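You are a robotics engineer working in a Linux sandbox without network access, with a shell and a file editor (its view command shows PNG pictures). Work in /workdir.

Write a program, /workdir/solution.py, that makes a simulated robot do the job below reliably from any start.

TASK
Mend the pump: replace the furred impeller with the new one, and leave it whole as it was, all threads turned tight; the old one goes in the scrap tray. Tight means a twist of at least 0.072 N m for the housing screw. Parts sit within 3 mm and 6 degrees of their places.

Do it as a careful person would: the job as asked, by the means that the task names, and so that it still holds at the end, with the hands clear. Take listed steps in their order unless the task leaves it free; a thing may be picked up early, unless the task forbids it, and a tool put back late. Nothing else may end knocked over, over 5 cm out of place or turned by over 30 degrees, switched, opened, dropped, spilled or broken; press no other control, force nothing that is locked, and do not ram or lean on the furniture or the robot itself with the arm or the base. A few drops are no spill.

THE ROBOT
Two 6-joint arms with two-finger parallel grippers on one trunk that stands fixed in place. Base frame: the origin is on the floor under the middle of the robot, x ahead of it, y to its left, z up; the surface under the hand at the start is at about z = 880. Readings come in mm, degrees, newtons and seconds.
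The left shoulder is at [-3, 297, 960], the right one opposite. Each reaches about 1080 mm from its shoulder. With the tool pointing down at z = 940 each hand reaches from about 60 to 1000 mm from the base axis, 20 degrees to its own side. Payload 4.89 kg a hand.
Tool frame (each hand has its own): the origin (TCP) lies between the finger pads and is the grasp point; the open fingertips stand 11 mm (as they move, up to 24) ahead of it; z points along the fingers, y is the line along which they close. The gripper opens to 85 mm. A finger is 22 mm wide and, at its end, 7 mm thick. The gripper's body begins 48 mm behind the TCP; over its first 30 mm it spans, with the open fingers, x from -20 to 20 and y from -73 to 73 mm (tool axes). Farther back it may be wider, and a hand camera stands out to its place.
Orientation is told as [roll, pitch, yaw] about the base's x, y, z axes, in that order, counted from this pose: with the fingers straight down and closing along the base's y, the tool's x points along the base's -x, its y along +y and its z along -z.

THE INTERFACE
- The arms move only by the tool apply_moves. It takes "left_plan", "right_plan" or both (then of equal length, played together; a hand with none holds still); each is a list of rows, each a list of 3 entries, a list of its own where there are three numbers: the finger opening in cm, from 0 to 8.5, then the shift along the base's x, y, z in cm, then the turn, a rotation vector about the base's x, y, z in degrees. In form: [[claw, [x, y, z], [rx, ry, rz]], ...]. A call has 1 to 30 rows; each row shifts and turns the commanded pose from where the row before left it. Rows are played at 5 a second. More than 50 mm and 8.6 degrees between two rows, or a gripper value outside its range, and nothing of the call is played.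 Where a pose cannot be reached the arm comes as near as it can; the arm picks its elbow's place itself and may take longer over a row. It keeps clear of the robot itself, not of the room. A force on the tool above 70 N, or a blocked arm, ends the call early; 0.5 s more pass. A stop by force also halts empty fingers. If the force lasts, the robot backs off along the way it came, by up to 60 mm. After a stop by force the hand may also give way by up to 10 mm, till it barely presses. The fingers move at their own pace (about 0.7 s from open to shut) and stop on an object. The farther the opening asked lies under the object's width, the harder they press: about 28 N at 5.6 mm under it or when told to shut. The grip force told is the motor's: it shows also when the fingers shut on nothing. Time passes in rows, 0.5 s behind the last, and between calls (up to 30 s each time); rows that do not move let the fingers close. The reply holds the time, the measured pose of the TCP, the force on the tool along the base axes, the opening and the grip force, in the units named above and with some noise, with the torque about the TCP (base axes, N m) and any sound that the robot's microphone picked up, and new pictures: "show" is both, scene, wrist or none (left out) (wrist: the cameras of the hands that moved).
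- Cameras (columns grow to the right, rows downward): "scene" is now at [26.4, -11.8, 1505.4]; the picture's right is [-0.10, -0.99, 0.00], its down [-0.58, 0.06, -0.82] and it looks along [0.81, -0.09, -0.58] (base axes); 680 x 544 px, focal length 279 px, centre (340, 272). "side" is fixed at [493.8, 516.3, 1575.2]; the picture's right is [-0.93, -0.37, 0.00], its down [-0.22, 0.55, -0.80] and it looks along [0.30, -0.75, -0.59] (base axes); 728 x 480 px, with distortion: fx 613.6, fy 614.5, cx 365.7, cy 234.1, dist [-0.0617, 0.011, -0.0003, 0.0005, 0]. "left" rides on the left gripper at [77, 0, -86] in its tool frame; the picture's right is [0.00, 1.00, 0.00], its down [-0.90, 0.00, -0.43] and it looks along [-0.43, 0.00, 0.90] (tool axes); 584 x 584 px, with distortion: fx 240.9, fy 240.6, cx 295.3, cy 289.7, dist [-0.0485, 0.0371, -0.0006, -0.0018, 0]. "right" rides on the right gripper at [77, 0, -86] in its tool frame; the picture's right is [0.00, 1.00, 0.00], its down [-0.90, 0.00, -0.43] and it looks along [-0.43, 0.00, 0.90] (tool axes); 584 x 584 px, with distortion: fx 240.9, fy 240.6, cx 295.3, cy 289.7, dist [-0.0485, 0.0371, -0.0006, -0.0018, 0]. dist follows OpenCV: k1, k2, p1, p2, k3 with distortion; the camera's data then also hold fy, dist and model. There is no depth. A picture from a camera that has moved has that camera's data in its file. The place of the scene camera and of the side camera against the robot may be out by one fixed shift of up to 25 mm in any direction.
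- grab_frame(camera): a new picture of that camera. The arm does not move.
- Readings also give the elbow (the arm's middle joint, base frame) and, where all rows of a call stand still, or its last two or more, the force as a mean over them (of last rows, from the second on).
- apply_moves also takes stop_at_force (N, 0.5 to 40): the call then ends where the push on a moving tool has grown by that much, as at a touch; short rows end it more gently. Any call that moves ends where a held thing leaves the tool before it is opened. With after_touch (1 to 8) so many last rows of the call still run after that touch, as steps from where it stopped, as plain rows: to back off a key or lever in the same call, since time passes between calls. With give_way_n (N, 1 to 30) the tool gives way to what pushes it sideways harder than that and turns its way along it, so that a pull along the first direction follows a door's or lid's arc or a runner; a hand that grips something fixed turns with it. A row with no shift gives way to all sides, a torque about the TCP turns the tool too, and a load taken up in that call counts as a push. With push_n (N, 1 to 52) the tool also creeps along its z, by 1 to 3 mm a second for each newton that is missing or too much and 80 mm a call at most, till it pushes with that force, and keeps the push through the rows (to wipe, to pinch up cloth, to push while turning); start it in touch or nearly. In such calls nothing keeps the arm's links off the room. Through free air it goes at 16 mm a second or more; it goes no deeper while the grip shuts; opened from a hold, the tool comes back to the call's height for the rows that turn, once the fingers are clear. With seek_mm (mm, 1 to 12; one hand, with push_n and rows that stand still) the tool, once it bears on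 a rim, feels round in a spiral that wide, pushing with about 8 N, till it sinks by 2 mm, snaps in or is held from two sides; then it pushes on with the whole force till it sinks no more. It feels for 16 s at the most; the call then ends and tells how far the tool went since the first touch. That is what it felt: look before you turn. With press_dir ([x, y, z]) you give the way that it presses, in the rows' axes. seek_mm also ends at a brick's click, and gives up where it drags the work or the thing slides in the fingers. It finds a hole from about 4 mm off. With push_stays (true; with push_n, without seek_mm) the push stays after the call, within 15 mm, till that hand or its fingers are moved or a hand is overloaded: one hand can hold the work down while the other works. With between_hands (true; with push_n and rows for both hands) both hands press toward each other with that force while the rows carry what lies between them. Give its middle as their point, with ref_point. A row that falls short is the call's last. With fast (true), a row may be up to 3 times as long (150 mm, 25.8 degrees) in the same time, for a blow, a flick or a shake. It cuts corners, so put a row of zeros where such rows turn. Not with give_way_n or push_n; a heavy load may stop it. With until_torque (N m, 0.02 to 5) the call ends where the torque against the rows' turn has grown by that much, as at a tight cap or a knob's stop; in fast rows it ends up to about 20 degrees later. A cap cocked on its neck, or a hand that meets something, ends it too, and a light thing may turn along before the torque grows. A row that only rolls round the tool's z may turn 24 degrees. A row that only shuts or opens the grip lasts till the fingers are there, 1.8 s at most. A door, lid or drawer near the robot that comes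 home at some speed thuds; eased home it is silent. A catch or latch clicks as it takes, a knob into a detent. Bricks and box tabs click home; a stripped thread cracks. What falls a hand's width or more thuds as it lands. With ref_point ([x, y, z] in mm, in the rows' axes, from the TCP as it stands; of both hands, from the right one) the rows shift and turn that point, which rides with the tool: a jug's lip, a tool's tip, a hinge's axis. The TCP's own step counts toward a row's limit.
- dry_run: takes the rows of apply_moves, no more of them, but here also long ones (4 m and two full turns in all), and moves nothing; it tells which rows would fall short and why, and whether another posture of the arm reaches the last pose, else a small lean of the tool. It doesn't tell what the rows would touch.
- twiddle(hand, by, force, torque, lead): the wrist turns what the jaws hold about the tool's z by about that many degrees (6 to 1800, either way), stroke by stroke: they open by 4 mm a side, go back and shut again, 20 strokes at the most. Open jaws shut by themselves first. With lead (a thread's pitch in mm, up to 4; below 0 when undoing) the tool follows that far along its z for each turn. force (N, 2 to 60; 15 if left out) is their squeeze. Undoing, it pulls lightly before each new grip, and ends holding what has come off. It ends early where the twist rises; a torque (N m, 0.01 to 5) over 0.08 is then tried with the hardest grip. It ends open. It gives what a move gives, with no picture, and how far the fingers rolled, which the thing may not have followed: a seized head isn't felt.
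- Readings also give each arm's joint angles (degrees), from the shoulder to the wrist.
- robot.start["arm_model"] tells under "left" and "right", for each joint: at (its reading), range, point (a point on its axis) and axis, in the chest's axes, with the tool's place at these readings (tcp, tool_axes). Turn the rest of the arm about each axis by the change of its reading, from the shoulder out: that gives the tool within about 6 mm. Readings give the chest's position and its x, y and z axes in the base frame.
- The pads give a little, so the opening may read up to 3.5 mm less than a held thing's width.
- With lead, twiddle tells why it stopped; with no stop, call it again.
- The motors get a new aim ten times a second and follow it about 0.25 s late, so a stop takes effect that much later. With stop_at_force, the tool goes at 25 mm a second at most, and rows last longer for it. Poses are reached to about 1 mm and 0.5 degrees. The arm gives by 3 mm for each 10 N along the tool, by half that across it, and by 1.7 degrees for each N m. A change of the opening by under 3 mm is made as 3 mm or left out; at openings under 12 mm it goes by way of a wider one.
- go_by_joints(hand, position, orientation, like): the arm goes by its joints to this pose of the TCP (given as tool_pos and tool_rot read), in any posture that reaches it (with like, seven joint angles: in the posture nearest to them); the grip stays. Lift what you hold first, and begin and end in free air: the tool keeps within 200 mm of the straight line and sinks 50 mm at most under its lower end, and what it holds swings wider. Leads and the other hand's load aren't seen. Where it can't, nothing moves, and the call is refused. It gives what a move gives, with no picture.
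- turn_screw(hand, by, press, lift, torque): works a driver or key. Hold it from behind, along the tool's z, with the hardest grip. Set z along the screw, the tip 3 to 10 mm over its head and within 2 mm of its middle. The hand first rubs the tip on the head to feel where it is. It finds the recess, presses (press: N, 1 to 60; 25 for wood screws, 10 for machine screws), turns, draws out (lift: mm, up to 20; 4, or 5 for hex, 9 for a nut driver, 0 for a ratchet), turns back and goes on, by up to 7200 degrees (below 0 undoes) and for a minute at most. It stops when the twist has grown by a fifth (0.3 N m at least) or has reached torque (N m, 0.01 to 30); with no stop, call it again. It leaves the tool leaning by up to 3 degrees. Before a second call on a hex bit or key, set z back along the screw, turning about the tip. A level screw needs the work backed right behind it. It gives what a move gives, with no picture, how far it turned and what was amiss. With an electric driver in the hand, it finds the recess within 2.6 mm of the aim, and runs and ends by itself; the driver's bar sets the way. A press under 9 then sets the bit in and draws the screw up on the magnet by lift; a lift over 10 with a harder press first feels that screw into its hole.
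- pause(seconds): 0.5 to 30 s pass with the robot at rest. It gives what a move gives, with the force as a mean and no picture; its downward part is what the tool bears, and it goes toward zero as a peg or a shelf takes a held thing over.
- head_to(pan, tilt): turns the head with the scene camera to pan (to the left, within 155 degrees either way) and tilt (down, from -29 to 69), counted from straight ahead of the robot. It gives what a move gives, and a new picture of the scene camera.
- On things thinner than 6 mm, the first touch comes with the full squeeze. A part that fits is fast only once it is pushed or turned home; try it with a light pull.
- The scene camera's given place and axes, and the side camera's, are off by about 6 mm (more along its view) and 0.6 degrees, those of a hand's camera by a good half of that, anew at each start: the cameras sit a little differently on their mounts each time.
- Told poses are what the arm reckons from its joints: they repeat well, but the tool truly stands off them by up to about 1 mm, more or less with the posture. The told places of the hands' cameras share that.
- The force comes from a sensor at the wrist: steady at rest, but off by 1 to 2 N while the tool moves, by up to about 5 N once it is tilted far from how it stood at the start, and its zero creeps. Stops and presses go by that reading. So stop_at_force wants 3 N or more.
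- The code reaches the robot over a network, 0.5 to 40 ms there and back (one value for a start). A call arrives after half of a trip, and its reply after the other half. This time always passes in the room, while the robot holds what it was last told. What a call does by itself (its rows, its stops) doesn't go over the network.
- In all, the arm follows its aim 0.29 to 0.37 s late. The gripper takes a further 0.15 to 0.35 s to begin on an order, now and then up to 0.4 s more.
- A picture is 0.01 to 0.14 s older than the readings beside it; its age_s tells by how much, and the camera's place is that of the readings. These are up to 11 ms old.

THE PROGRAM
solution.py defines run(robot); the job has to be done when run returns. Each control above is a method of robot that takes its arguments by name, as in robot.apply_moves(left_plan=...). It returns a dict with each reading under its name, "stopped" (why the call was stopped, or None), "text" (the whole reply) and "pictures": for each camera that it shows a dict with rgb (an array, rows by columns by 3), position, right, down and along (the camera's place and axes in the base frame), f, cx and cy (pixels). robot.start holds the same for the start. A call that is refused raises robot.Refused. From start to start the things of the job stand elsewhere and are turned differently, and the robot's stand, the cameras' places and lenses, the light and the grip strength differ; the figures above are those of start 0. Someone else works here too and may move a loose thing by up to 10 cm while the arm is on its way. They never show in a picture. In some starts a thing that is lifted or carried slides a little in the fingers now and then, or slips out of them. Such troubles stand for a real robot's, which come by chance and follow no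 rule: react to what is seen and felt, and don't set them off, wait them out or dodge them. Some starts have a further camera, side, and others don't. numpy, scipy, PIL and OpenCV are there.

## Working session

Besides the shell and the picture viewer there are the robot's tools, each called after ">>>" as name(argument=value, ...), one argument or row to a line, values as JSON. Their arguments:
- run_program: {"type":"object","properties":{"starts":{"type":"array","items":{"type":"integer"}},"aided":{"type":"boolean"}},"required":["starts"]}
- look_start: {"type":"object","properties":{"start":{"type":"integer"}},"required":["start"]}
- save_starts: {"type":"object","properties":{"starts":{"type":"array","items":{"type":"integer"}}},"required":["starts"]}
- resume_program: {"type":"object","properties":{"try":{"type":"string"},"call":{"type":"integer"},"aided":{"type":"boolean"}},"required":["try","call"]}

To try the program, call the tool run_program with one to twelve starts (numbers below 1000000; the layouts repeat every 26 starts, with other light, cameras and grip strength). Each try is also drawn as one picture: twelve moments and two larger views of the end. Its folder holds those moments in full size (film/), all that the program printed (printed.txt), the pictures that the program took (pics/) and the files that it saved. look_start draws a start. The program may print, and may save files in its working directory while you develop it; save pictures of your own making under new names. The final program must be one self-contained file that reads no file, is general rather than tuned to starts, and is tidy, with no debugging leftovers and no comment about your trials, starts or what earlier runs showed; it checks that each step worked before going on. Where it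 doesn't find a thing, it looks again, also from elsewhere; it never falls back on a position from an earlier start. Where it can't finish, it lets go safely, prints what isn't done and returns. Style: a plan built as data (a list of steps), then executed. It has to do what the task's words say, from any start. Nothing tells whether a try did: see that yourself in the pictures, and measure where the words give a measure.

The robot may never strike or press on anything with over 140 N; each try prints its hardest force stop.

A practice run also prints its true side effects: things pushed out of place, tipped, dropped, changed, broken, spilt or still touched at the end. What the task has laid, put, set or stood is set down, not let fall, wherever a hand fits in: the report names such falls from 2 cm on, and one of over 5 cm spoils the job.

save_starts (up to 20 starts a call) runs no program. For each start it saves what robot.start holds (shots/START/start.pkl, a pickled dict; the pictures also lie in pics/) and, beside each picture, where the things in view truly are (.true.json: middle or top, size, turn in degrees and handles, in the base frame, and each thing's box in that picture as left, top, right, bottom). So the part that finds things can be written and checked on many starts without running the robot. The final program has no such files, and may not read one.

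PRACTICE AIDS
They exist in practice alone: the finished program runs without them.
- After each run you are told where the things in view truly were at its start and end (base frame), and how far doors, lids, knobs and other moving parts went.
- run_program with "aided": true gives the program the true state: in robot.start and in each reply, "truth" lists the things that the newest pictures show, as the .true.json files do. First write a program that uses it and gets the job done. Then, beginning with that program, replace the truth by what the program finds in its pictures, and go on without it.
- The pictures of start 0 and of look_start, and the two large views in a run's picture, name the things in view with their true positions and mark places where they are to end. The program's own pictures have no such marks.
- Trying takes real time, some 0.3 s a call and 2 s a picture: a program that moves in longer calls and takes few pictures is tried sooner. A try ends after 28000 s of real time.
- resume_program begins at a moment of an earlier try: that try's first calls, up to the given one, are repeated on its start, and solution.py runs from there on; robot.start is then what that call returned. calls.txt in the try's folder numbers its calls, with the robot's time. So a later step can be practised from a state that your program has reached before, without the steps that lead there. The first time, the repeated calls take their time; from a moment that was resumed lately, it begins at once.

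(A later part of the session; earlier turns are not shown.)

```bash
cd /workdir && cat src/60_screws.py
```

```text
# ---------------------------------------------------------------------------
# The screwdriver and the screws
# ---------------------------------------------------------------------------

# Where along the driver it is gripped. From behind, the handle's end rests on the gripper's palm.
ON_COLLAR, ON_GRIP, FROM_BEHIND = 86.0, 42.0, 49.3
WIDTHS = {ON_COLLAR: 27.0, ON_GRIP: 31.5, FROM_BEHIND: 29.0}
ROUND_HANDLE = 46.0  # the opening that passes round the handle
LEFT_ROLL = -60.0  # of the left hand's grip against the right one's, when the driver passes between them
OVER_SCREW, FREE_SCREW, TIGHT_SCREW = 21.0, 12.0, 6.8  # heights of the tip over the motor's face
ROUND_BOWL = ((0, 72, 0), (50, 62, 8), (74, 20, 12))  # the tip's way from one side to the back: x, y, lean
STROKE, PRESS, LIFT = 280.0, 3.3, 6.3
THREAD_STROKES, MOST_STROKES = 9, 24  # a stroke takes a screw three quarters round
TIGHT, SLACK = 0.14, 0.03  # N m


def driver_grip(driver, along, like, depth=6.0):
    """The tool's pose on the driver, near the axes like: from behind, or across it with the camera toward the tip."""
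    if along == FROM_BEHIND:
        return Pose(driver(Z * along), swing(like[:, 2], driver.R[:, 2]) @ like)
    return backed(Pose(driver(Z * along), swing(like[:, 0], driver.R[:, 2]) @ like), depth)


def across(direction, like):
    """Tool axes with x along the direction, and z as near to like as that leaves it."""
    y = unit(np.cross(like, direction))
    return np.array([direction, y, np.cross(direction, y)]).T


class Screwing(Bench):
    def __init__(self, robot):
        super().__init__(robot)
        self.along = None  # where the driver is gripped now
        self.grip_in_doubt = False
        self.driver_home, self.driver_is_home = None, True
        self.screw = self.recess = None  # the screw in work, and the height of the recess in its head
        self.strokes_to_go = dict.fromkeys(SIDES, THREAD_STROKES)  # till the screw on each side is out

    @property
    def holder(self):
        return next((hand for hand in (self.left, self.right) if hand.load is self.driver), None)

    def nearer_hand(self, point):
        return self.right if point[1] < 60 else self.left

    def usual_grip(self, hand):
        """Where a hand must hold the driver across for it to pass into the main hand from behind."""
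        return ON_GRIP if hand is self.main else ON_COLLAR

    def grip_for_pick(self, nearer):
        """With which hand, where along it and at what pose the loose driver can be gripped."""
        driver, obstacles = self.driver.pose, self.obstacles(self.driver)
        axis, hands = driver.R[:, 2], (nearer, self.other(nearer))
        for hand, like in (*zip(hands, hands), *zip(hands, hands[::-1])):
            along = self.usual_grip(like)
            best = across(axis, -Z if axis[2] > -0.7 else turn(Z * hand.arm.bearing(driver.p)) @ X)
            for margin, roll in product(MARGINS, sorted(range(-60, 61, 15), key=abs)):
                tool = driver_grip(driver, along, turn(axis * roll) @ best, 12.5)
                if tool.R[2, 2] < 0.15 and fits_in(tool, WIDTHS[along], ROUND_HANDLE, obstacles, margin) \
                        and hand.arm.reaches(tool, tool.shifted(Z * 20), backed(tool, 30)):
                    return hand, along, tool
        raise Trouble("no hand can get at the screwdriver")

    def pick_driver(self):
        hand = self.nearer_hand(self.driver.pose(self.driver.middle))
        self.park(self.other(hand))
        far = self.locate(self.driver, hand)
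        hand, along, tool = self.grip_for_pick(hand)
        self.park(self.other(hand))
        near = hand.look(*self.way_over(hand, hand.arm.drawn_in(backed(tool, 80))), claw=ROUND_HANDLE)
        self.confirm(self.driver, [far, near])
        tr(self.readings, 'screwdriver')  #D
        self.driver_home = self.driver_home or self.driver.pose
        tool = driver_grip(self.driver.pose, along, tool.R, 12.5)
        hand.settle(backed(tool, 40))
        if hand.feel(tool.p - hand.aim.p, 8) and norm(hand.pose.p - tool.p) > 6:
            raise Trouble("the fingers met something on their way to the screwdriver")
        hand.grip(WIDTHS[along])
        hand.take_up(self.driver, self.driver.pose)
        self.along, self.driver_is_home = along, False
        hand.move(hand.aim.shifted(Z * 20), pace=SLOW)
        rise = self.pump.p[2] + INLET_TOP + 40 - min(hand.aim(hand.held(end))[2] for end in (0 * TIP, TIP))
        hand.move(hand.arm.drawn_in(hand.aim.shifted(Z * rise)), pace=CARRY)

    def carry_driver(self, goal):
        """Take the held driver to a pose of the hand, over the pump if that is in the way."""
        hand = self.holder
        poses, over = (hand.aim, goal), []
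        sides = [(pose.p - self.pump.p)[1] for pose in poses]
        if max(sides) > -55 and min(sides) < 55:
            for pose in poses:
                rise = self.pump.p[2] + INLET_TOP + 40 - min(pose(hand.held(end))[2] for end in (0 * TIP, TIP))
                over += [hand.arm.drawn_in(pose.shifted(Z * rise))] if rise > 2 else []
        hand.move(*over, goal, pace=CARRY)

    def measure_driver(self):
        """See how the driver sits in the hand: held across, with both hands' cameras."""
        hand = self.holder
        if self.along == FROM_BEHIND:
            return hand.follow_load(hand.look())
        views = [hand.look(), self.other(hand).look()]
        best, most = None, 0.3 * SEEN
        for slip in sorted(product(range(-16, 17, 8), (0, 8), range(-25, 26, 5)), key=norm):
            pose, share = fit_pose(views, driver_shape, hand.pose @ slid(hand.held, *slip), vec(4, 4, 4, 3, 3, 0),
                                   self.driver.reaches)
            if share > most + 0.05:
                best, most = pose, share
            if most > SEEN - norm(slip) / 150:
                break
        if not best:
            raise Trouble("the screwdriver is not to be made out in the hand")
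        before = hand.held  #D
        hand.held = hand.pose.inverse() @ best
        log('held', hand.name, hand.held.p, hand.held(TIP), 'moved', hand.held(TIP) - before(TIP), most)  #D

    def show_driver(self, along):
        """Hold the driver out to the other hand, low over the board; gives that hand's pose to grip it there."""
        giver, taker, side = self.holder, self.other(self.holder), self.helper.side
        if FROM_BEHIND in (along, self.along):
            axes = {self.helper: pointing(unit(vec(0, -side, -1)), -90 * side),
                    self.main: pointing(unit(vec(0, side, -1)), 0)}
            place = self.pump.p + vec(-20, 135 * side, 78)
        else:
            axes = {hand: turn(X * -60 * hand.side) @ DOWN for hand in (giver, taker)}
            place = self.pump.p + vec(-20, 135 * side, 130)
        if self.along == FROM_BEHIND:
            self.round_bowl(side)
        giving = Pose(place - axes[giver] @ giver.held(Z * ON_COLLAR), axes[giver])
        if angle_between(giver.aim.R[:, 2], giving.R[:, 2]) > 10 or norm(giver.aim.p - giving.p) > 30:
            self.park(taker)
        self.carry_driver(giving)
        waiting = backed(driver_grip(giving @ giver.held, along, axes[taker]), 105 if along == FROM_BEHIND else 75)
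        if along == FROM_BEHIND:
            waiting = waiting.turned(turn(waiting.R[:, 1] * -30), place)
        taker.move(backed(waiting, 75), waiting, claw=54, rest=1)
        self.measure_driver()
        return driver_grip(giver.pose @ giver.held, along, axes[taker])

    def grip_flats(self, hand, closing):
        """Set the palm on the handle's end and grip its two flats; where the opening is too wide, try other rolls.
        Unrolled, the fingers would close along the heading closing in the driver's frame."""
        giver = self.holder
        if not hand.feel(hand.aim.R[:, 2] * 11, 3.5, 2.0):
            raise Trouble("the palm has not met the screwdriver")
        start, driver = hand.aim, giver.pose @ giver.held
        for miss in (0, 30, -30, 60, -60, 90):
            if miss:
                hand.release(54)
                roll = wrap(90 + miss - closing, 180) - wrap(90 - closing, 180)
                hand.move(start.turned(turn(driver.R[:, 2] * roll), driver.p), rest=1)
            if abs(hand.shut() - WIDTHS[FROM_BEHIND]) < 2.2:
                giver.held = giver.held.nudged(vec(0, 0, 0, 0, 0, miss))
                return
        raise Trouble(f"the {hand.name} hand has not got hold")

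    def hand_over(self, along, roll=0.0):
        """The other hand takes the driver. A hand behind it rolls, so that it grips the handle's two flats
        and so that the driver comes back to the board the same way up."""
        giver, taker = self.holder, self.other(self.holder)
        goal = self.show_driver(along)
        driver = giver.pose @ giver.held
        closing = heading(driver.R.T @ goal.R[:, 1])
        if along == FROM_BEHIND:
            goal = backed(goal.turned(turn(driver.R[:, 2] * wrap(90 - closing, 180)), driver.p), 5)
        elif self.along == FROM_BEHIND:
            giver.move(giver.aim.turned(turn(driver.R[:, 2] * wrap(closing - roll, 180)), driver.p), rest=1)
        log('closing', closing)  #D
        taker.settle(backed(goal, 60))
        if taker.feel(goal.p - taker.aim.p, 8, SLOW):
            raise Trouble("the hand met something on its way to the screwdriver")
        if along == FROM_BEHIND:
            self.grip_flats(taker, closing)
        else:
            taker.grip(WIDTHS[along])
        driver, retreat = giver.pose @ giver.held, 105 if self.along == FROM_BEHIND else 75
        giver.release(54)
        taker.take_up(self.driver, driver)
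        log('taken', taker.held.p, taker.held(TIP))  #D
        if along == FROM_BEHIND:
            taker.held.p[2] = -FROM_BEHIND
        self.along, self.grip_in_doubt = along, False
        giver.move(backed(giver.aim, retreat), pace=15)
        giver.move(backed(giver.aim, 70))

    def ready_driver(self):
        """Get the driver into the main hand, from behind."""
        if not self.holder:
            self.pick_driver()
        if self.along == self.usual_grip(self.other(self.holder)):
            self.return_driver()
            self.pick_driver()
        if self.holder is self.main and (self.along != FROM_BEHIND or self.grip_in_doubt):
            self.hand_over(ON_COLLAR)
        if self.holder is self.helper:
            self.hand_over(FROM_BEHIND)
        self.park(self.helper)

    def return_driver(self):
        if self.driver_is_home:
            return
        if not self.holder:
            self.pick_driver()
        if self.along == FROM_BEHIND:
            self.hand_over(ON_COLLAR, LEFT_ROLL if self.helper is self.left else 0.0)
        if self.holder is self.left:
            self.hand_over(ON_GRIP if self.along == ON_COLLAR else ON_COLLAR)
        hand, home = self.right, self.driver_home
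        self.park(self.left)
        roll = heading(home.R.T @ -Z) - heading(hand.held.R[2])
        down = home.nudged(vec(0, 0, 0, 0, 0, roll)) @ hand.held.inverse()
        log('roll', roll)  #D
        self.carry_driver(hand.arm.drawn_in(down.shifted(vec(0, -20, 90))))
        hand.move(down.shifted(Z * 20), pace=15)
        if not hand.feel(-Z * 32, 4, 2.5):
            raise Trouble("the screwdriver has not met the board")
        self.driver.pose = home
        hand.release(ROUND_HANDLE)
        hand.move(backed(hand.aim, 45), pace=SLOW)
        self.locate(self.driver, hand)
        self.driver_is_home = all(norm((self.driver.pose(end) - home(end))[:2]) < 25 for end in (0 * TIP, TIP))
        if not self.driver_is_home:
            raise Trouble("the screwdriver has not stayed in its place")

    def make_free(self, hand):
        """Put the driver away and clear the other hand out of this one's way."""
        self.return_driver()
        self.park(self.other(hand))

    def driver_at(self, point, least_lean=0.0):
        """The main hand's pose that has the tip at a point of the pump's frame, as upright as the arm reaches."""
        hand, tip = self.main, self.pump(point)
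        for lean in np.arange(least_lean, least_lean + 14, 0.25):
            axes = pointing(leaning(hand.arm.bearing(tip), lean)[:, 2], 0)
            pose = Pose(tip - axes @ hand.held(TIP), axes)
            if hand.arm.reaches(pose):
                return pose
        raise Trouble("the screw is out of reach")

    def round_bowl(self, side):
        """Bring the driver to that side of the pump, going round the back, away from the table's edge."""
        if self.tip()[1] * side < 0:
            way = [(x, -y * side, lean) for x, y, lean in ROUND_BOWL]
            way += [(x, y * side, lean) for x, y, lean in ROUND_BOWL[::-1]]
            self.main.move(*(self.driver_at(vec(x, y, OVER_SCREW + 10), lean) for x, y, lean in way), pace=20)

    def tip(self):
        """The driver's tip in the pump's frame."""
        return self.pump.inverse()(self.main.pose(self.main.held(TIP)))

    def at_tip(self, steps, **options):
        return self.main.about(self.main.held(TIP), steps, **options)

    def tip_to(self, height):
        """Rows that take the aim for the tip to that height."""
        rise = self.pump.p[2] + height - self.main.aim(self.main.held(TIP))[2]
        return [(Z * rise / 2, np.zeros(3))] * 2 + [STILL]

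    def rolls(self, angle, most=23.5):
        """Rows that roll the driver. Round a tip that is off the tool's axis they must be shorter."""
        most = min(most, math.degrees(1.4 / max(1.0, norm(self.main.held(TIP)[:2]))))
        count = math.ceil(abs(angle) / max(most, 8.0))
        return [(np.zeros(3), self.main.aim.R[:, 2] * angle / max(1, count))] * count

    def centre_tip(self, rows):
        """Play the rows, see how the driver sits and where the pump has shifted, and centre the tip over the screw."""
        hand = self.main
        self.at_tip(rows + [STILL] * 2, show="wrist")
        view = hand.view()
        hand.follow_load(view)
        pump, share = fit_pose([view], housing_shape, self.pump, vec(1, 1, 0, 0, 0, 0.5))
        log('      pump', pump.p - self.pump.p, pump.yaw, share, 'tip', self.main.held(TIP))  #D
        if share > SEEN:
            self.housing.pose = self.pump = pump
        if abs(hand.held(Z * (FROM_BEHIND + PADS))[0]) > 6.5:
            raise Slid("the screwdriver has slid too far in the grip")
        for _ in range(3):
            miss = self.pump.R @ (self.screw - self.tip()) * FLAT
            if norm(miss) < 0.6:
                break
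            self.at_tip([(miss, np.zeros(3))] + [STILL] * 2)

    def press_tip(self):
        """Press the tip into the screw, feeling for it first if its height is not known."""
        if not self.recess:
            if not self.main.feel(-Z * (self.tip()[2] - 3), 3.5, pace=2.0) or self.tip()[2] < FLANGE_THICK + 1:
                raise ScrewAmiss("the screwdriver's tip has not met the screw")
            log('contact', self.tip())  #D
            self.recess = self.tip()[2] - 1.2
        self.at_tip(self.tip_to(self.recess - PRESS))

    def straighten(self):
        """Turn a driver that has slid askew back between the pads, by moving the hand while the screw holds the tip."""
        hand = self.main
        self.press_tip()
        off = hand.held(TIP)[0]
        slack = hand.aim.R[:, 0] * math.copysign(2.0, off)
        hand.play([((hand.aim.R[:, 0] * off + slack) / 3, np.zeros(3))] * 3 + [STILL, (-slack, np.zeros(3))])
        st(hand, 'straightened')  #D
        hand.held = slid(hand.held, 0, 0, -math.degrees(off / (hand.held(TIP)[2] - PADS)))

    def wind_back(self, way):
        """Lift the tip, roll back to where a stroke begins, and stand the driver straight over the screw."""
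        hand = self.main
        lift = self.tip_to(self.recess + LIFT) if self.recess else self.tip_to(OVER_SCREW)
        self.centre_tip(lift + self.rolls(hand.side * hand.wrist - way * STROKE / 2))
        for _ in range(3):
            if abs(hand.held(TIP)[0]) < 3.5:
                return
            self.straighten()
            self.centre_tip(self.tip_to(self.recess + LIFT))
        raise Trouble("the screwdriver does not sit straight in the hand")

    def stroke(self, rows, **options):
        """Press the tip into the screw and roll; tells whether a torque has ended the stroke.
        The recess's height is forgotten if the tip is not in it."""
        hand = self.main
        zero = hand.force[2]
        self.press_tip()
        stopped = self.at_tip(rows, **options)
        log('  stroke', self.readings['t'], self.tip() - self.screw, hand.force, hand.twist, hand.opening)  #D
        off = self.tip() - self.screw
        seated = norm(off[:2]) < 3 and off[2] > FLANGE_THICK and (stopped or hand.force[2] - zero > 2.5)
        self.recess = self.tip()[2] if seated else None
        return bool(stopped)

    @contextmanager
    def at_screw(self, side):
        """Bring the driver over the screw on that side, and lift it off afterwards."""
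        hand = self.main
        self.ready_driver()
        self.screw, self.recess = SCREWS[0] * side, None
        self.round_bowl(side)
        beside = vec(0, ROUND_BOWL[0][1] * side, OVER_SCREW + 10)
        try:
            hand.move(self.driver_at(beside), self.driver_at(self.screw + Z * OVER_SCREW), pace=20)
            self.centre_tip([])
            yield
        finally:
            if hand.load:
                clear = [(self.pump.R @ vec(-5, 6 * side, 0), np.zeros(3))] * 2
                self.at_tip(self.tip_to(OVER_SCREW) + clear + self.rolls(hand.yaw_of(hand.aim)) + [STILL])
                hand.aim = hand.pose
                hand.move(self.driver_at(beside), pace=20)
            tr(self.robot.grab_frame(camera='scene'), 'housing screw')  #D

    def undo(self, side):
        """Turn a screw out of its thread; it stays standing in its hole."""
        with self.at_screw(side):
            for _ in range(MOST_STROKES):
                self.wind_back(-1)
                if not self.stroke(self.rolls(-STROKE), until_torque=0.3) and self.recess:
                    self.strokes_to_go[side] -= 1
                    if self.strokes_to_go[side] <= 0 and self.recess > FREE_SCREW - 1.5:
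                        return
            raise Trouble("the screw does not come up")

    def is_tight(self, zero):
        """Turn on in small steps and feel whether the screw resists enough."""
        self.press_tip()
        for _ in range(10):
            self.at_tip(self.rolls(4) + [STILL] * 3)
            log('   twist', self.main.twist - zero, self.tip(), self.main.force, self.main.opening)  #D
            if self.main.twist - zero > TIGHT:
                return True
        return False

    def unbind(self, zero):
        """Take the twist off and draw the tip out; bound in the screw, it would lift the pump."""
        hand = self.main
        for _ in range(12):
            if hand.twist - zero < SLACK:
                self.at_tip(self.tip_to(self.recess))
                if not hand.feel(Z * LIFT, 4.5, 2.0):
                    return
                self.press_tip()
            self.at_tip(self.rolls(-3) + [STILL] * 3)
            log('   twist back', self.main.twist - zero, self.tip(), self.main.force, self.main.opening)  #D

    def tighten(self, side):
        with self.at_screw(side):
            for _ in range(MOST_STROKES):
                self.wind_back(1)
                zero = self.main.twist
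                far = self.recess and self.recess > TIGHT_SCREW + 1.5
                stopped = self.stroke(self.rolls(STROKE, 23.5 if far else 10), until_torque=0.07)
                if stopped and self.recess:
                    tight = self.is_tight(zero)
                    self.unbind(zero)
                    if tight and self.recess > TIGHT_SCREW + 2:
                        raise Trouble("the screw jams before it is home")
                    if tight:
                        return
            raise Trouble("the screw does not come tight")
```

```bash
cd /workdir && cat src/65_loose.py src/70_job.py src/80_run.py
```

```text
# ---------------------------------------------------------------------------
# The loose screws. The hand on each side grips the head with the edges of its pads.
# ---------------------------------------------------------------------------

HEAD_WIDTH, SCREW_LENGTH = 9.0, 16.0
ROOM = 11.0  # by which the fingers open wider than a screw
HEAD_IN_HAND = vec(-5.5, 0, 20)
# Grips on a lying screw: the hand's turn against it, where the head lies in the hand, and the width.
# Only the first serves to put it in; the others serve to shift it to where that one has room.
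SCREW_GRIPS = ((0, HEAD_IN_HAND, HEAD_WIDTH),
               *((yaw, vec(x, 0, 20), HEAD_WIDTH) for x in (0, 7, -7) for yaw in (0, 180)),
               *((90 * way, vec(x, 6 * way, 20), SCREW_LENGTH) for x in (0, 8, -8) for way in (1, -1)))
SIDE_YAW = 80.0  # of a hand that reaches in from the side: at a right angle, its wrist would hang low
SCREW_ASIDE = 150.0  # how far to each side they are laid on the table
SCREW_SEARCH = ((0, 120), (-130, 60), (-130, -60), (0, -120), (70, 60), (-100, 220), (-100, -220))  # round the pump


class Sorting(Screwing):
    def way_beside(self, hand, goal):
        """Poses that lead the hand to a goal, low down if it keeps to its own side of the pump."""
        aside = min((pose.p - self.pump.p)[1] * hand.side for pose in (hand.aim, goal))
        return self.way_over(hand, goal, self.pump.p[2] + 44 if aside > 75 else None)

    def off_pump(self, hand, tool):
        """A pose of the hand over its hole, drawn back and tipped to hold the screw over the open board."""
        return Pose(tool.p + self.pump.R @ vec(-45, 50 * hand.side, 0), turn(tool.R[:, 1] * -40) @ tool.R)

    def near_hole(self, hand, held):
        """Reach in from the side to near the hand's hole, and see where that is.
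        Gives the pose at which a screw so held stands upright there, with its tip level with the motor's face."""
        axes = leaning(SIDE_YAW * hand.side, -angle_between(held.R[:, 2], -Z))
        seat = Pose(self.pump(SCREWS[0] * hand.side) - axes @ held(Screw.tip), axes)
        over = seat.shifted(Z * 20)
        near = self.off_pump(hand, over) if hand.load else over.shifted(self.pump.R @ Y * 15 * hand.side)
        view = hand.look(*self.way_beside(hand, near), pace=20 if hand.load else SWIFT)
        pump, share = fit_pose([view], housing_shape, self.pump, vec(2, 2, 2, 0, 0, 0))
        log('      hole', self.pump(SCREWS[0] * hand.side), 'level fit', fit_pose([view], housing_shape, self.pump, vec(2, 2, 0, 0, 0, 0))[0].p - self.pump.p)  #D
        log('      pump', pump.p - self.pump.p, share); tr(self.readings, 'housing screw'); log('      mid', (hand.pose @ held)(-6 * Z))  #D
        return seat.shifted((pump.p - self.pump.p) * FLAT * (share > SEEN))

    def grip_in_hole(self, hand):
        """Grip the screw that stands in the hand's hole; tells whether there is one."""
        held = Pose(HEAD_IN_HAND, leaning(0, -Screw.tilt).T)
        hand.claw = HEAD_WIDTH + ROOM
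        seat = self.near_hole(hand, held)
        hand.settle(seat.shifted(6 * Z), pace=SLOW)
        if hand.feel(-7 * Z, 3, 1.5) and hand.pose.p[2] > seat.p[2] + 1:
            raise Trouble("the fingers met something on their way to the screw")
        screw = self.screws[hand.side]
        screw.pose = hand.pose @ held
        if abs(hand.shut() - HEAD_WIDTH) < 2.5:
            hand.take_up(screw, screw.pose)
        return hand.load is screw

    def leave_hole(self, hand):
        hand.release(HEAD_WIDTH + ROOM)
        hand.move(backed(hand.aim, 30), pace=SLOW)

    def draw_out(self, hand):
        """Lift the held screw out of its hole and away from the housing."""
        if not hand.draw_up(20):
            self.leave_hole(hand)
            self.strokes_to_go[hand.side] = THREAD_STROKES // 3
            raise ScrewAmiss("the screw does not come out")
        st(hand, 'drawn')  #D
        if norm((hand.pose(hand.held.p) - self.pump(SCREWS[0] * hand.side))[:2]) < 15:
            hand.move(self.off_pump(hand, hand.aim), pace=20)

    def lay_screw(self, hand):
        """Lay the held screw on its place on the table."""
        screw, axes = hand.load, leaning(0 if by_its_ends(hand.held) else SIDE_YAW * hand.side, 0)
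        down = Pose(screw.place + Z * HEAD_WIDTH / 2 - axes @ hand.held.p, axes)
        hand.move(*self.way_beside(hand, down.shifted(5 * Z)), pace=20, rest=2)
        if not hand.feel(-10 * Z, 3, 1.0):
            raise Trouble("the screw has not met the table")
        st(hand, 'laid'); log('      left', hand.pose.p - down.p)  #D
        screw.pose = hand.pose @ hand.held
        hand.release(hand.opening + ROOM)
        hand.move(backed(hand.aim, 30), pace=SLOW)
        tr(self.robot.grab_frame(camera='scene'), 'housing screw'); log('      mid', screw.pose(-6 * Z))  #D

    def take_out(self, side):
        """Draw an undone screw out and lay it on the table, lest it fall from the housing."""
        hand, screw = self.hand_on(side), self.screws[side]
        self.make_free(hand)
        if not hand.load:
            screw.place = self.free_place(screw, hand, SCREW_ASIDE * side).p
            if not self.grip_in_hole(hand):
                return self.leave_hole(hand)
            self.draw_out(hand)
        self.lay_screw(hand)

    def has_room(self, hand, tool, width=HEAD_WIDTH):
        """Whether the hand can come down to that pose, near its screw."""
        ledges = [rectangle(*BOARD_HALF, -4.0)[:, :3] + BOARD_MIDDLE, rectangle(*CRADLE_HALF, CRADLE_TOP - 4)[:, :3]]
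        obstacles = np.vstack([self.obstacles(self.screws[hand.side]), self.board(np.vstack(ledges))])
        return all(fits_in(backed(tool, rise), width, width + ROOM, obstacles, 2.0) for rise in (0, 30, 60)) \
            and abs(hand.yaw_of(tool) - hand.arm.bearing(tool.p)) < 130 and hand.arm.reaches(tool, backed(tool, 30))

    def screws_seen(self, view, place, span):
        """Poses of what may be screws on the board or the table, the likeliest first."""
        found = []
        for floor in (0, -BOARD_THICK):
            for pose, share in Screw.sightings(view, vec(*place[:2], self.board.p[2] + floor), span):
                on_board = np.all(np.abs(self.board.inverse()(pose.p) - BOARD_MIDDLE)[:2] < BOARD_HALF)
                hidden = within(PUMP, self.board.inverse()(np.linspace(pose.p, view.pose.p, 50))).any()
                if share > SEEN and on_board == (floor == 0) and not hidden:
                    log('      speck', floor, pose.p, heading(pose.R[:, 2]), share)  #D
                    found.append((pose, share))
        return [pose for pose, _ in sorted(found, key=lambda each: -each[1])]

    def screw_guesses(self, hand):
        """Where the hand's screw may lie: where it was last, then wherever a search shows something like it."""
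        last = self.screws[hand.side].pose
        yield last
        for place in [last.p] + [self.board(vec(x, y * hand.side, 0)) for x, y in SCREW_SEARCH]:
            yield from self.screws_seen(self.look_at(hand, place, 240, 0), place, 140)[:3]

    def close_in(self, hand, guess):
        """Look at what may be a screw from right over it; gives its pose, or None."""
        self.screws[hand.side].pose, bearing = guess, hand.arm.bearing(guess.p)
        grip_yaw = wrap(heading(-guess.R[:, 2]) - bearing)
        for height, yaw in product((35, 80, 160), sorted(range(-135, 136, 45), key=lambda yaw: abs(yaw - grip_yaw))):
            axes = leaning(bearing + yaw, 0)
            tool = Pose(guess(Screw.middle) + height * Z - axes @ (CAMERA.p * FLAT), axes)
            if self.has_room(hand, tool):
                view = hand.look(*self.way_over(hand, tool), claw=HEAD_WIDTH + ROOM)
                return next(iter(self.screws_seen(view, guess.p, 30)), None)
        return None

    def pick_screw(self, hand, guess):
        """Pick up what may be a lying screw, with the first grip that has room; tells whether it is held."""
        screw, pose = self.screws[hand.side], self.close_in(hand, guess)
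        if not pose:
            return False
        tr(self.readings, 'housing screw'); log('      mid', pose(-6 * Z))  #D
        for yaw, head, width in SCREW_GRIPS:
            axes = leaning(heading(-pose.R[:, 2]) + yaw, 0)
            tool = Pose(pose.p - axes @ head, axes)
            if self.has_room(hand, tool, width):
                log('      room', yaw, head)  #D
                break
        else:
            return False
        hand.move(*self.way_beside(hand, backed(tool, 30)), claw=width + ROOM)
        hand.settle(backed(tool, 10), pace=SLOW)
        hand.feel(tool.p - hand.aim.p, 4, 2.0)
        if abs(hand.shut() - width) < 3:
            hand.take_up(screw, pose)
        else:
            hand.release(width + ROOM)
        hand.move(backed(hand.aim, 30), pace=SLOW)
        if hand.load and head is not HEAD_IN_HAND:
            raise Slid("the screw must be laid down and gripped anew")
        return hand.load is screw

    def insert(self, hand):
        """Stand the held screw in its hole. The flange's top is felt first, so that the depth tells
        whether the tip has found the thread, whose mouth is narrower than the hole in the flange."""
        seat = self.near_hole(hand, hand.held)
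        hand.move(seat.shifted(vec(7, 0, 20)), pace=20)
        hand.move(seat.shifted(vec(7, 0, FLANGE_THICK + 3)), pace=SLOW, rest=2)
        if hand.sink_to(seat.p[2] + FLANGE_THICK - 3):
            raise Slid("the screw's tip has not met the flange")
        log('      flange', hand.pose.p[2] - FLANGE_THICK - seat.p[2])  #D
        seat.p[2] = hand.pose.p[2] - FLANGE_THICK
        hand.ease_down(seat, FLANGE_THICK + 1.8, FLANGE_THICK - 2.2, 0.8)
        seat.p[:2] = hand.pose.p[:2]
        hand.ease_down(seat, 1.8, -0.9, 0.6)
        hand.sink_to(seat.p[2] - 1.6)
        st(hand, 'inserted'); log('      tip', hand.pose(hand.held(Screw.tip)), hand.pose.p[2] - seat.p[2])  #D

    def put_in(self, side):
        """Stand a screw in its hole in the housing, unless it is there already."""
        hand = self.hand_on(side)
        self.make_free(hand)
        if hand.load or any(self.pick_screw(hand, guess) for guess in self.screw_guesses(hand)):
            self.insert(hand)
        elif not self.grip_in_hole(hand):
            raise Trouble("the screw is not to be found")
        self.leave_hole(hand)
        tr(self.robot.grab_frame(camera='scene'), 'housing screw')  #D


# ---------------------------------------------------------------------------
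# The parts, and the job as a whole
# ---------------------------------------------------------------------------

ATTEMPTS = 5
OVER_PINS, ROUND_RING = 13.5, 3.5  # heights of the housing over its seat

Step = namedtuple("Step", "name action remedy", defaults=[None])  # the remedy is a step for a screw that is amiss


def both_screws(name, action, remedies=(None, None)):
    return [Step(name.format(word), partial(action, side), remedy)
            for word, side, remedy in zip(("left", "right"), SIDES, remedies)]


class Job(Sorting):
    def can_work(self, tool, part, obstacles, margin):
        """Whether the hand fits in at that pose, and the arm reaches it and can lift the part free."""
        return fits_in(tool, part.width, part.claw, obstacles, margin) \
            and self.main.arm.reaches(tool, tool.shifted(Z * (part.depth + 8)), spare=margin / 4)

    def setting(self, part, held, goal, margins=MARGINS):
        """The goal, turned by the part's fold so that the hand can set it there as it holds it; or None."""
        obstacles, bearing = self.obstacles(part), self.main.arm.bearing(goal.p)
        goals = [goal.nudged(vec(0, 0, 0, 0, 0, angle)) for angle in np.arange(0, 360, part.fold)]
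        offsets = [abs(self.main.yaw_of(each @ held.inverse()) - bearing) for each in goals]
        for margin, (offset, each) in product(margins, sorted(zip(offsets, goals), key=lambda pair: pair[0])):
            if offset < 130 and self.can_work(each @ held.inverse(), part, obstacles, margin):
                return each
        return None

    def choose_grip(self, part, goal):
        """The part's pose in the tool's frame for a grip that works both where it stands and at the goal."""
        obstacles, bearing = self.obstacles(part), self.main.arm.bearing(part.pose.p)
        options = sorted(product(range(0, 31, 5), range(-120, 121, 20)), key=lambda both: both[0] + abs(both[1]) / 8)
        for margin, (lean, yaw) in product(MARGINS, options):
            axes = swing(Z, part.pose.R[:, 2]) @ leaning(bearing + yaw, lean)
            tool = backed(Pose(part.pose(Z * (part.tips + 11 * math.sin(math.radians(lean)))), axes), FINGERTIPS)
            held = tool.inverse() @ part.pose
            if self.can_work(tool, part, obstacles, margin) and self.setting(part, held, goal, [margin]):
                log('grip for', part.name, lean, yaw, margin)  #D
                return held
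        raise Trouble(f"the hand cannot get at the {part.name}")

    def take(self, part, goal):
        """Grip a part and lift it free."""
        hand = self.main
        if hand.load is part:
            return
        far = self.locate(part, hand)
        held = self.choose_grip(part, goal)
        over = hand.arm.drawn_in((part.pose @ held.inverse()).shifted(part.pose.R[:, 2] * 40))
        self.confirm(part, [far, hand.look(*self.way_over(hand, over), claw=part.claw)])
        tr(self.readings, part.name)  #D
        down = -part.pose.R[:, 2] * (part.height - part.tips + 6)
        hand.settle((part.pose @ held.inverse()).shifted(-down), pace=15)
        goal_height = hand.aim.p[2] + down[2]
        if hand.feel(down, 6) and hand.pose.p[2] > goal_height + 4:
            raise Trouble(f"the fingers met something on their way to the {part.name}")
        hand.grip(part.width)
        hand.take_up(part, part.pose)
        if not hand.draw_up(part.depth + 8):
            hand.release(part.claw)
            raise Trouble(f"the {part.name} does not come free")

    def is_raised(self, part):
        return part.pose.p[2] > self.board.p[2] + 10

    def hover(self, goal):
        """Carry the held part over its goal, and see how it now sits in the fingers; gives the picture."""
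        hand, part = self.main, self.main.load
        goal = self.setting(part, hand.held, goal)
        if not goal:
            raise Trouble(f"the {part.name} cannot be set down as it is held")
        view = hand.look(*self.way_over(hand, (goal @ hand.held.inverse()).shifted(Z * (part.depth + 8))), pace=20)
        hand.follow_load(view)
        tr(self.readings, part.name); log('      reckoned', (hand.pose @ hand.held).p)  #D
        return view

    def put(self, goal, seat=False):
        """Lower the hovering part till it stands, and let go. On a seat it is felt in if need be."""
        hand, part = self.main, self.main.load
        goal = goal.nudged(vec(0, 0, 0, 0, 0, part.fold * round(((hand.pose @ hand.held).yaw - goal.yaw) / part.fold)))

        def left_to_go():
            return (hand.pose @ hand.held).p[2] - goal.p[2]

        down = goal @ hand.held.inverse()
        hand.settle(down.shifted(Z * (part.depth + 5)), pace=SLOW)
        on_pins = seat and part is self.housing
        if on_pins:
            if hand.feel(Z * (down.p[2] + OVER_PINS - hand.aim.p[2]), 4, 2.5):
                raise Trouble("the housing does not go over the strainer")
            hand.ease_down(down, OVER_PINS, ROUND_RING, 0.25)
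        met = hand.feel(-Z * (left_to_go() + 7), 4, 2.5)
        st(hand, 'put'); log('      left', (hand.pose @ hand.held).p - goal.p)  #D
        for _ in range(2):
            if seat and not on_pins and left_to_go() > 2.5:
                hand.play([STILL] * 2, push_n=9, seek_mm=4, press_dir=[0, 0, -1])
                hand.aim = hand.pose
                hand.move(Pose((hand.pose @ hand.held).p, goal.R) @ hand.held.inverse(), pace=SLOW)
                st(hand, 'seek'); extra(self.readings); log('      left', (hand.pose @ hand.held).p - goal.p)  #D
        if not met or seat and left_to_go() > 8:
            raise Trouble(f"the {part.name} does not go down to its place")
        part.pose = hand.pose @ hand.held if seat else goal
        hand.release(part.claw)
        hand.move(hand.aim.shifted(Z * (part.height - part.tips + 10)), pace=SLOW)

    def set_aside(self, part):
        self.make_free(self.main)
        if self.main.load is part or self.is_raised(part):
            place = self.free_place(part, self.main, part.aside)
            self.take(part, place)
            self.hover(place)
            self.put(place)
        self.locate(part, self.main)
        if self.is_raised(part):
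            raise Trouble(f"the {part.name} does not stand on the table")

    def tray_floor(self):
        return self.tray.pose.shifted(Z * TRAY_FLOOR)

    def scrap_old(self):
        self.make_free(self.main)
        self.locate(self.tray, self.main)
        self.take(self.old, self.tray_floor())
        pose, share = self.tray.fit([self.hover(self.tray_floor())], self.tray.pose, LEVEL)
        if share < 0.7 * SEEN or norm(pose.p - self.tray.pose.p) > 8:
            self.locate(self.tray, self.main)
            self.hover(self.tray_floor())
        self.put(self.tray_floor())
        self.check_scrap()

    def check_scrap(self):
        view = self.locate(self.old, self.main)
        self.tray.pose, share = self.tray.fit([view], self.tray.pose, LEVEL)
        if share < 0.7 * SEEN:
            self.locate(self.tray, self.main)
        x, y, z = np.abs(self.tray.pose.inverse()(self.old.pose.p))
        if x > TRAY_HALF[0] - 20 or y > TRAY_HALF[1] - 20 or z > 12:
            raise Trouble("the furred impeller does not lie in the scrap tray")

    def inspect(self, plate):
        """Pictures from over the pump's two screws. Where the motor's face shows, its pose is taken from them."""
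        hand = self.main
        square = self.pump.yaw - hand.arm.bearing(self.pump.p)
        views = [self.look_at(hand, self.pump(Z * 20), 160, square - 75 * side) for side in SIDES]
        if plate:
            pump, share = fit_pose(views, plate, self.pump, vec(3, 3, 0, 0, 0, 2))
            log('plate', pump.p, pump.yaw, share); tr(self.readings, 'motor')  #D
            if share < 0.7 * SEEN:
                raise Trouble("the motor's face is not to be made out")
            self.pump = pump
        return views

    def mount(self, part):
        """Set a part on the motor and check that it sits."""
        self.make_free(self.main)
        if part is self.new and self.main.load is not part and norm(part.pose.p - self.pump.p) > 40:
            self.inspect(bare_plate_shape)
        self.take(part, self.pump)
        self.hover(self.pump)
        self.put(self.pump, seat=True)
        views = self.inspect(None if part is self.housing else plate_shape)
        pose, share = part.fit(views, part.pose, vec(3, 3, 3, 3, 3, 3))
        off = self.pump.inverse() @ pose
        log('SEAT', part.name, off.p, off.yaw, off.tilt, share); tr(self.readings, part.name)  #D
        if share < 0.8 * SEEN or norm(off.p[:2]) > 2.5 or off.p[2] > 2.8 or off.tilt > 3 or abs(wrap(off.yaw, part.fold)) > 5:
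            raise Trouble(f"the {part.name} does not sit right")
        part.pose = pose
        if part is self.housing:
            self.pump = upright((*pose.p[:2], self.pump.p[2]), pose.yaw)

    def clear_hands(self):
        self.park(self.left)
        self.park(self.right)

    def recover(self):
        """Bring both hands into free air, with what they safely hold."""
        self.grip_in_doubt = True
        for hand in (self.left, self.right):
            hand.aim = hand.pose
            if isinstance(hand.load, Part):
                rise = min(hand.load.depth + 8, self.clear_height(hand) - hand.aim.p[2])
                hand.move(hand.arm.drawn_in(hand.aim.shifted(Z * max(rise, 0))), pace=5)
            elif isinstance(hand.load, Screw):
                self.draw_out(hand)
            elif not hand.load and hand.claw < OPEN:
                if hand.opening > 3:
                    hand.release(min(OPEN, max(hand.claw, hand.opening + 20)))
                hand.move(hand.arm.drawn_in(backed(hand.aim, 75)), pace=SLOW)
                hand.release(OPEN)

    def set_down(self):
        """Set the held part or screw on the table, to be gripped anew or to be left there."""
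        for hand in (self.left, self.right):
            if isinstance(hand.load, Screw):
                self.lay_screw(hand)
        if isinstance(self.main.load, Part):
            hand, part = self.main, self.main.load
            place = self.free_place(part, hand, part.aside)
            place = self.setting(part, hand.held, place) or place
            hand.move(*self.way_over(hand, (place @ hand.held.inverse()).shifted(Z * (part.depth + 8))), pace=20)
            self.put(place)

    def give_up(self):
        """Let go of everything safely."""
        attempt(self.robot, self.set_down)
        if self.holder and not self.other(self.holder).load:
            attempt(self.robot, self.return_driver)
        attempt(self.robot, self.clear_hands)

    def plan(self):
        undoing = both_screws("undo the {} screw", self.undo)
        putting_in = both_screws("put in the {} screw", self.put_in)
        return [
            Step("find the pump", self.find_board),
            Step("calibrate the helper's camera", lambda: self.calibrate(self.helper)),
            Step("calibrate the main hand's camera", lambda: self.calibrate(self.main)),
            Step("note the places", self.note_places),
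            *undoing,
            *both_screws("take out the {} screw", self.take_out, undoing),
            Step("take off the housing", partial(self.set_aside, self.housing)),
            Step("take off the strainer", partial(self.set_aside, self.strainer)),
            Step("put the furred impeller in the scrap tray", self.scrap_old),
            Step("fit the new impeller", partial(self.mount, self.new)),
            Step("fit the strainer", partial(self.mount, self.strainer)),
            Step("fit the housing", partial(self.mount, self.housing)),
            *putting_in,
            *both_screws("tighten the {} screw", self.tighten, putting_in),
            Step("put the screwdriver back", self.return_driver),
            Step("clear the hands", self.clear_hands),
        ]
def attempt(robot, action):
    """Run an action; gives what went wrong, or None."""
    try:
        action()
    except (Trouble, robot.Refused, cv2.error, np.linalg.LinAlgError) as trouble:
        return trouble
    return None


def execute(robot, job):
    plan, failures = job.plan(), Counter()
    while plan:
        step = plan[0]
        log('STEP', step.name, 't', job.readings['t']); dump(job, f'step_{int(job.readings["t"])}')  #D
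        trouble = attempt(robot, step.action)
        if not trouble:
            plan, job.headroom = plan[1:], HEADROOM
            continue
        print(f"Trying to {step.name}: {trouble}.")
        log('TROUBLE', trouble, 't', job.readings['t']); tr(robot.grab_frame(camera='scene'), '')  #D
        failures[step.name] += 1
        job.headroom += 60 * isinstance(trouble, Bumped)
        attempt(robot, job.recover)
        if failures[step.name] >= ATTEMPTS:
            job.give_up()
            print("Not done: " + "; ".join(step.name for step in plan) + ".")
            return
        if failures[step.name] >= 2 or isinstance(trouble, Slid):
            attempt(robot, job.set_down)
        if isinstance(trouble, ScrewAmiss) and step.remedy:
            plan = [step.remedy, *plan]
    print("Done: the pump has its new impeller and both screws are tight.")


def run(robot):
    execute(robot, Job(robot))
```

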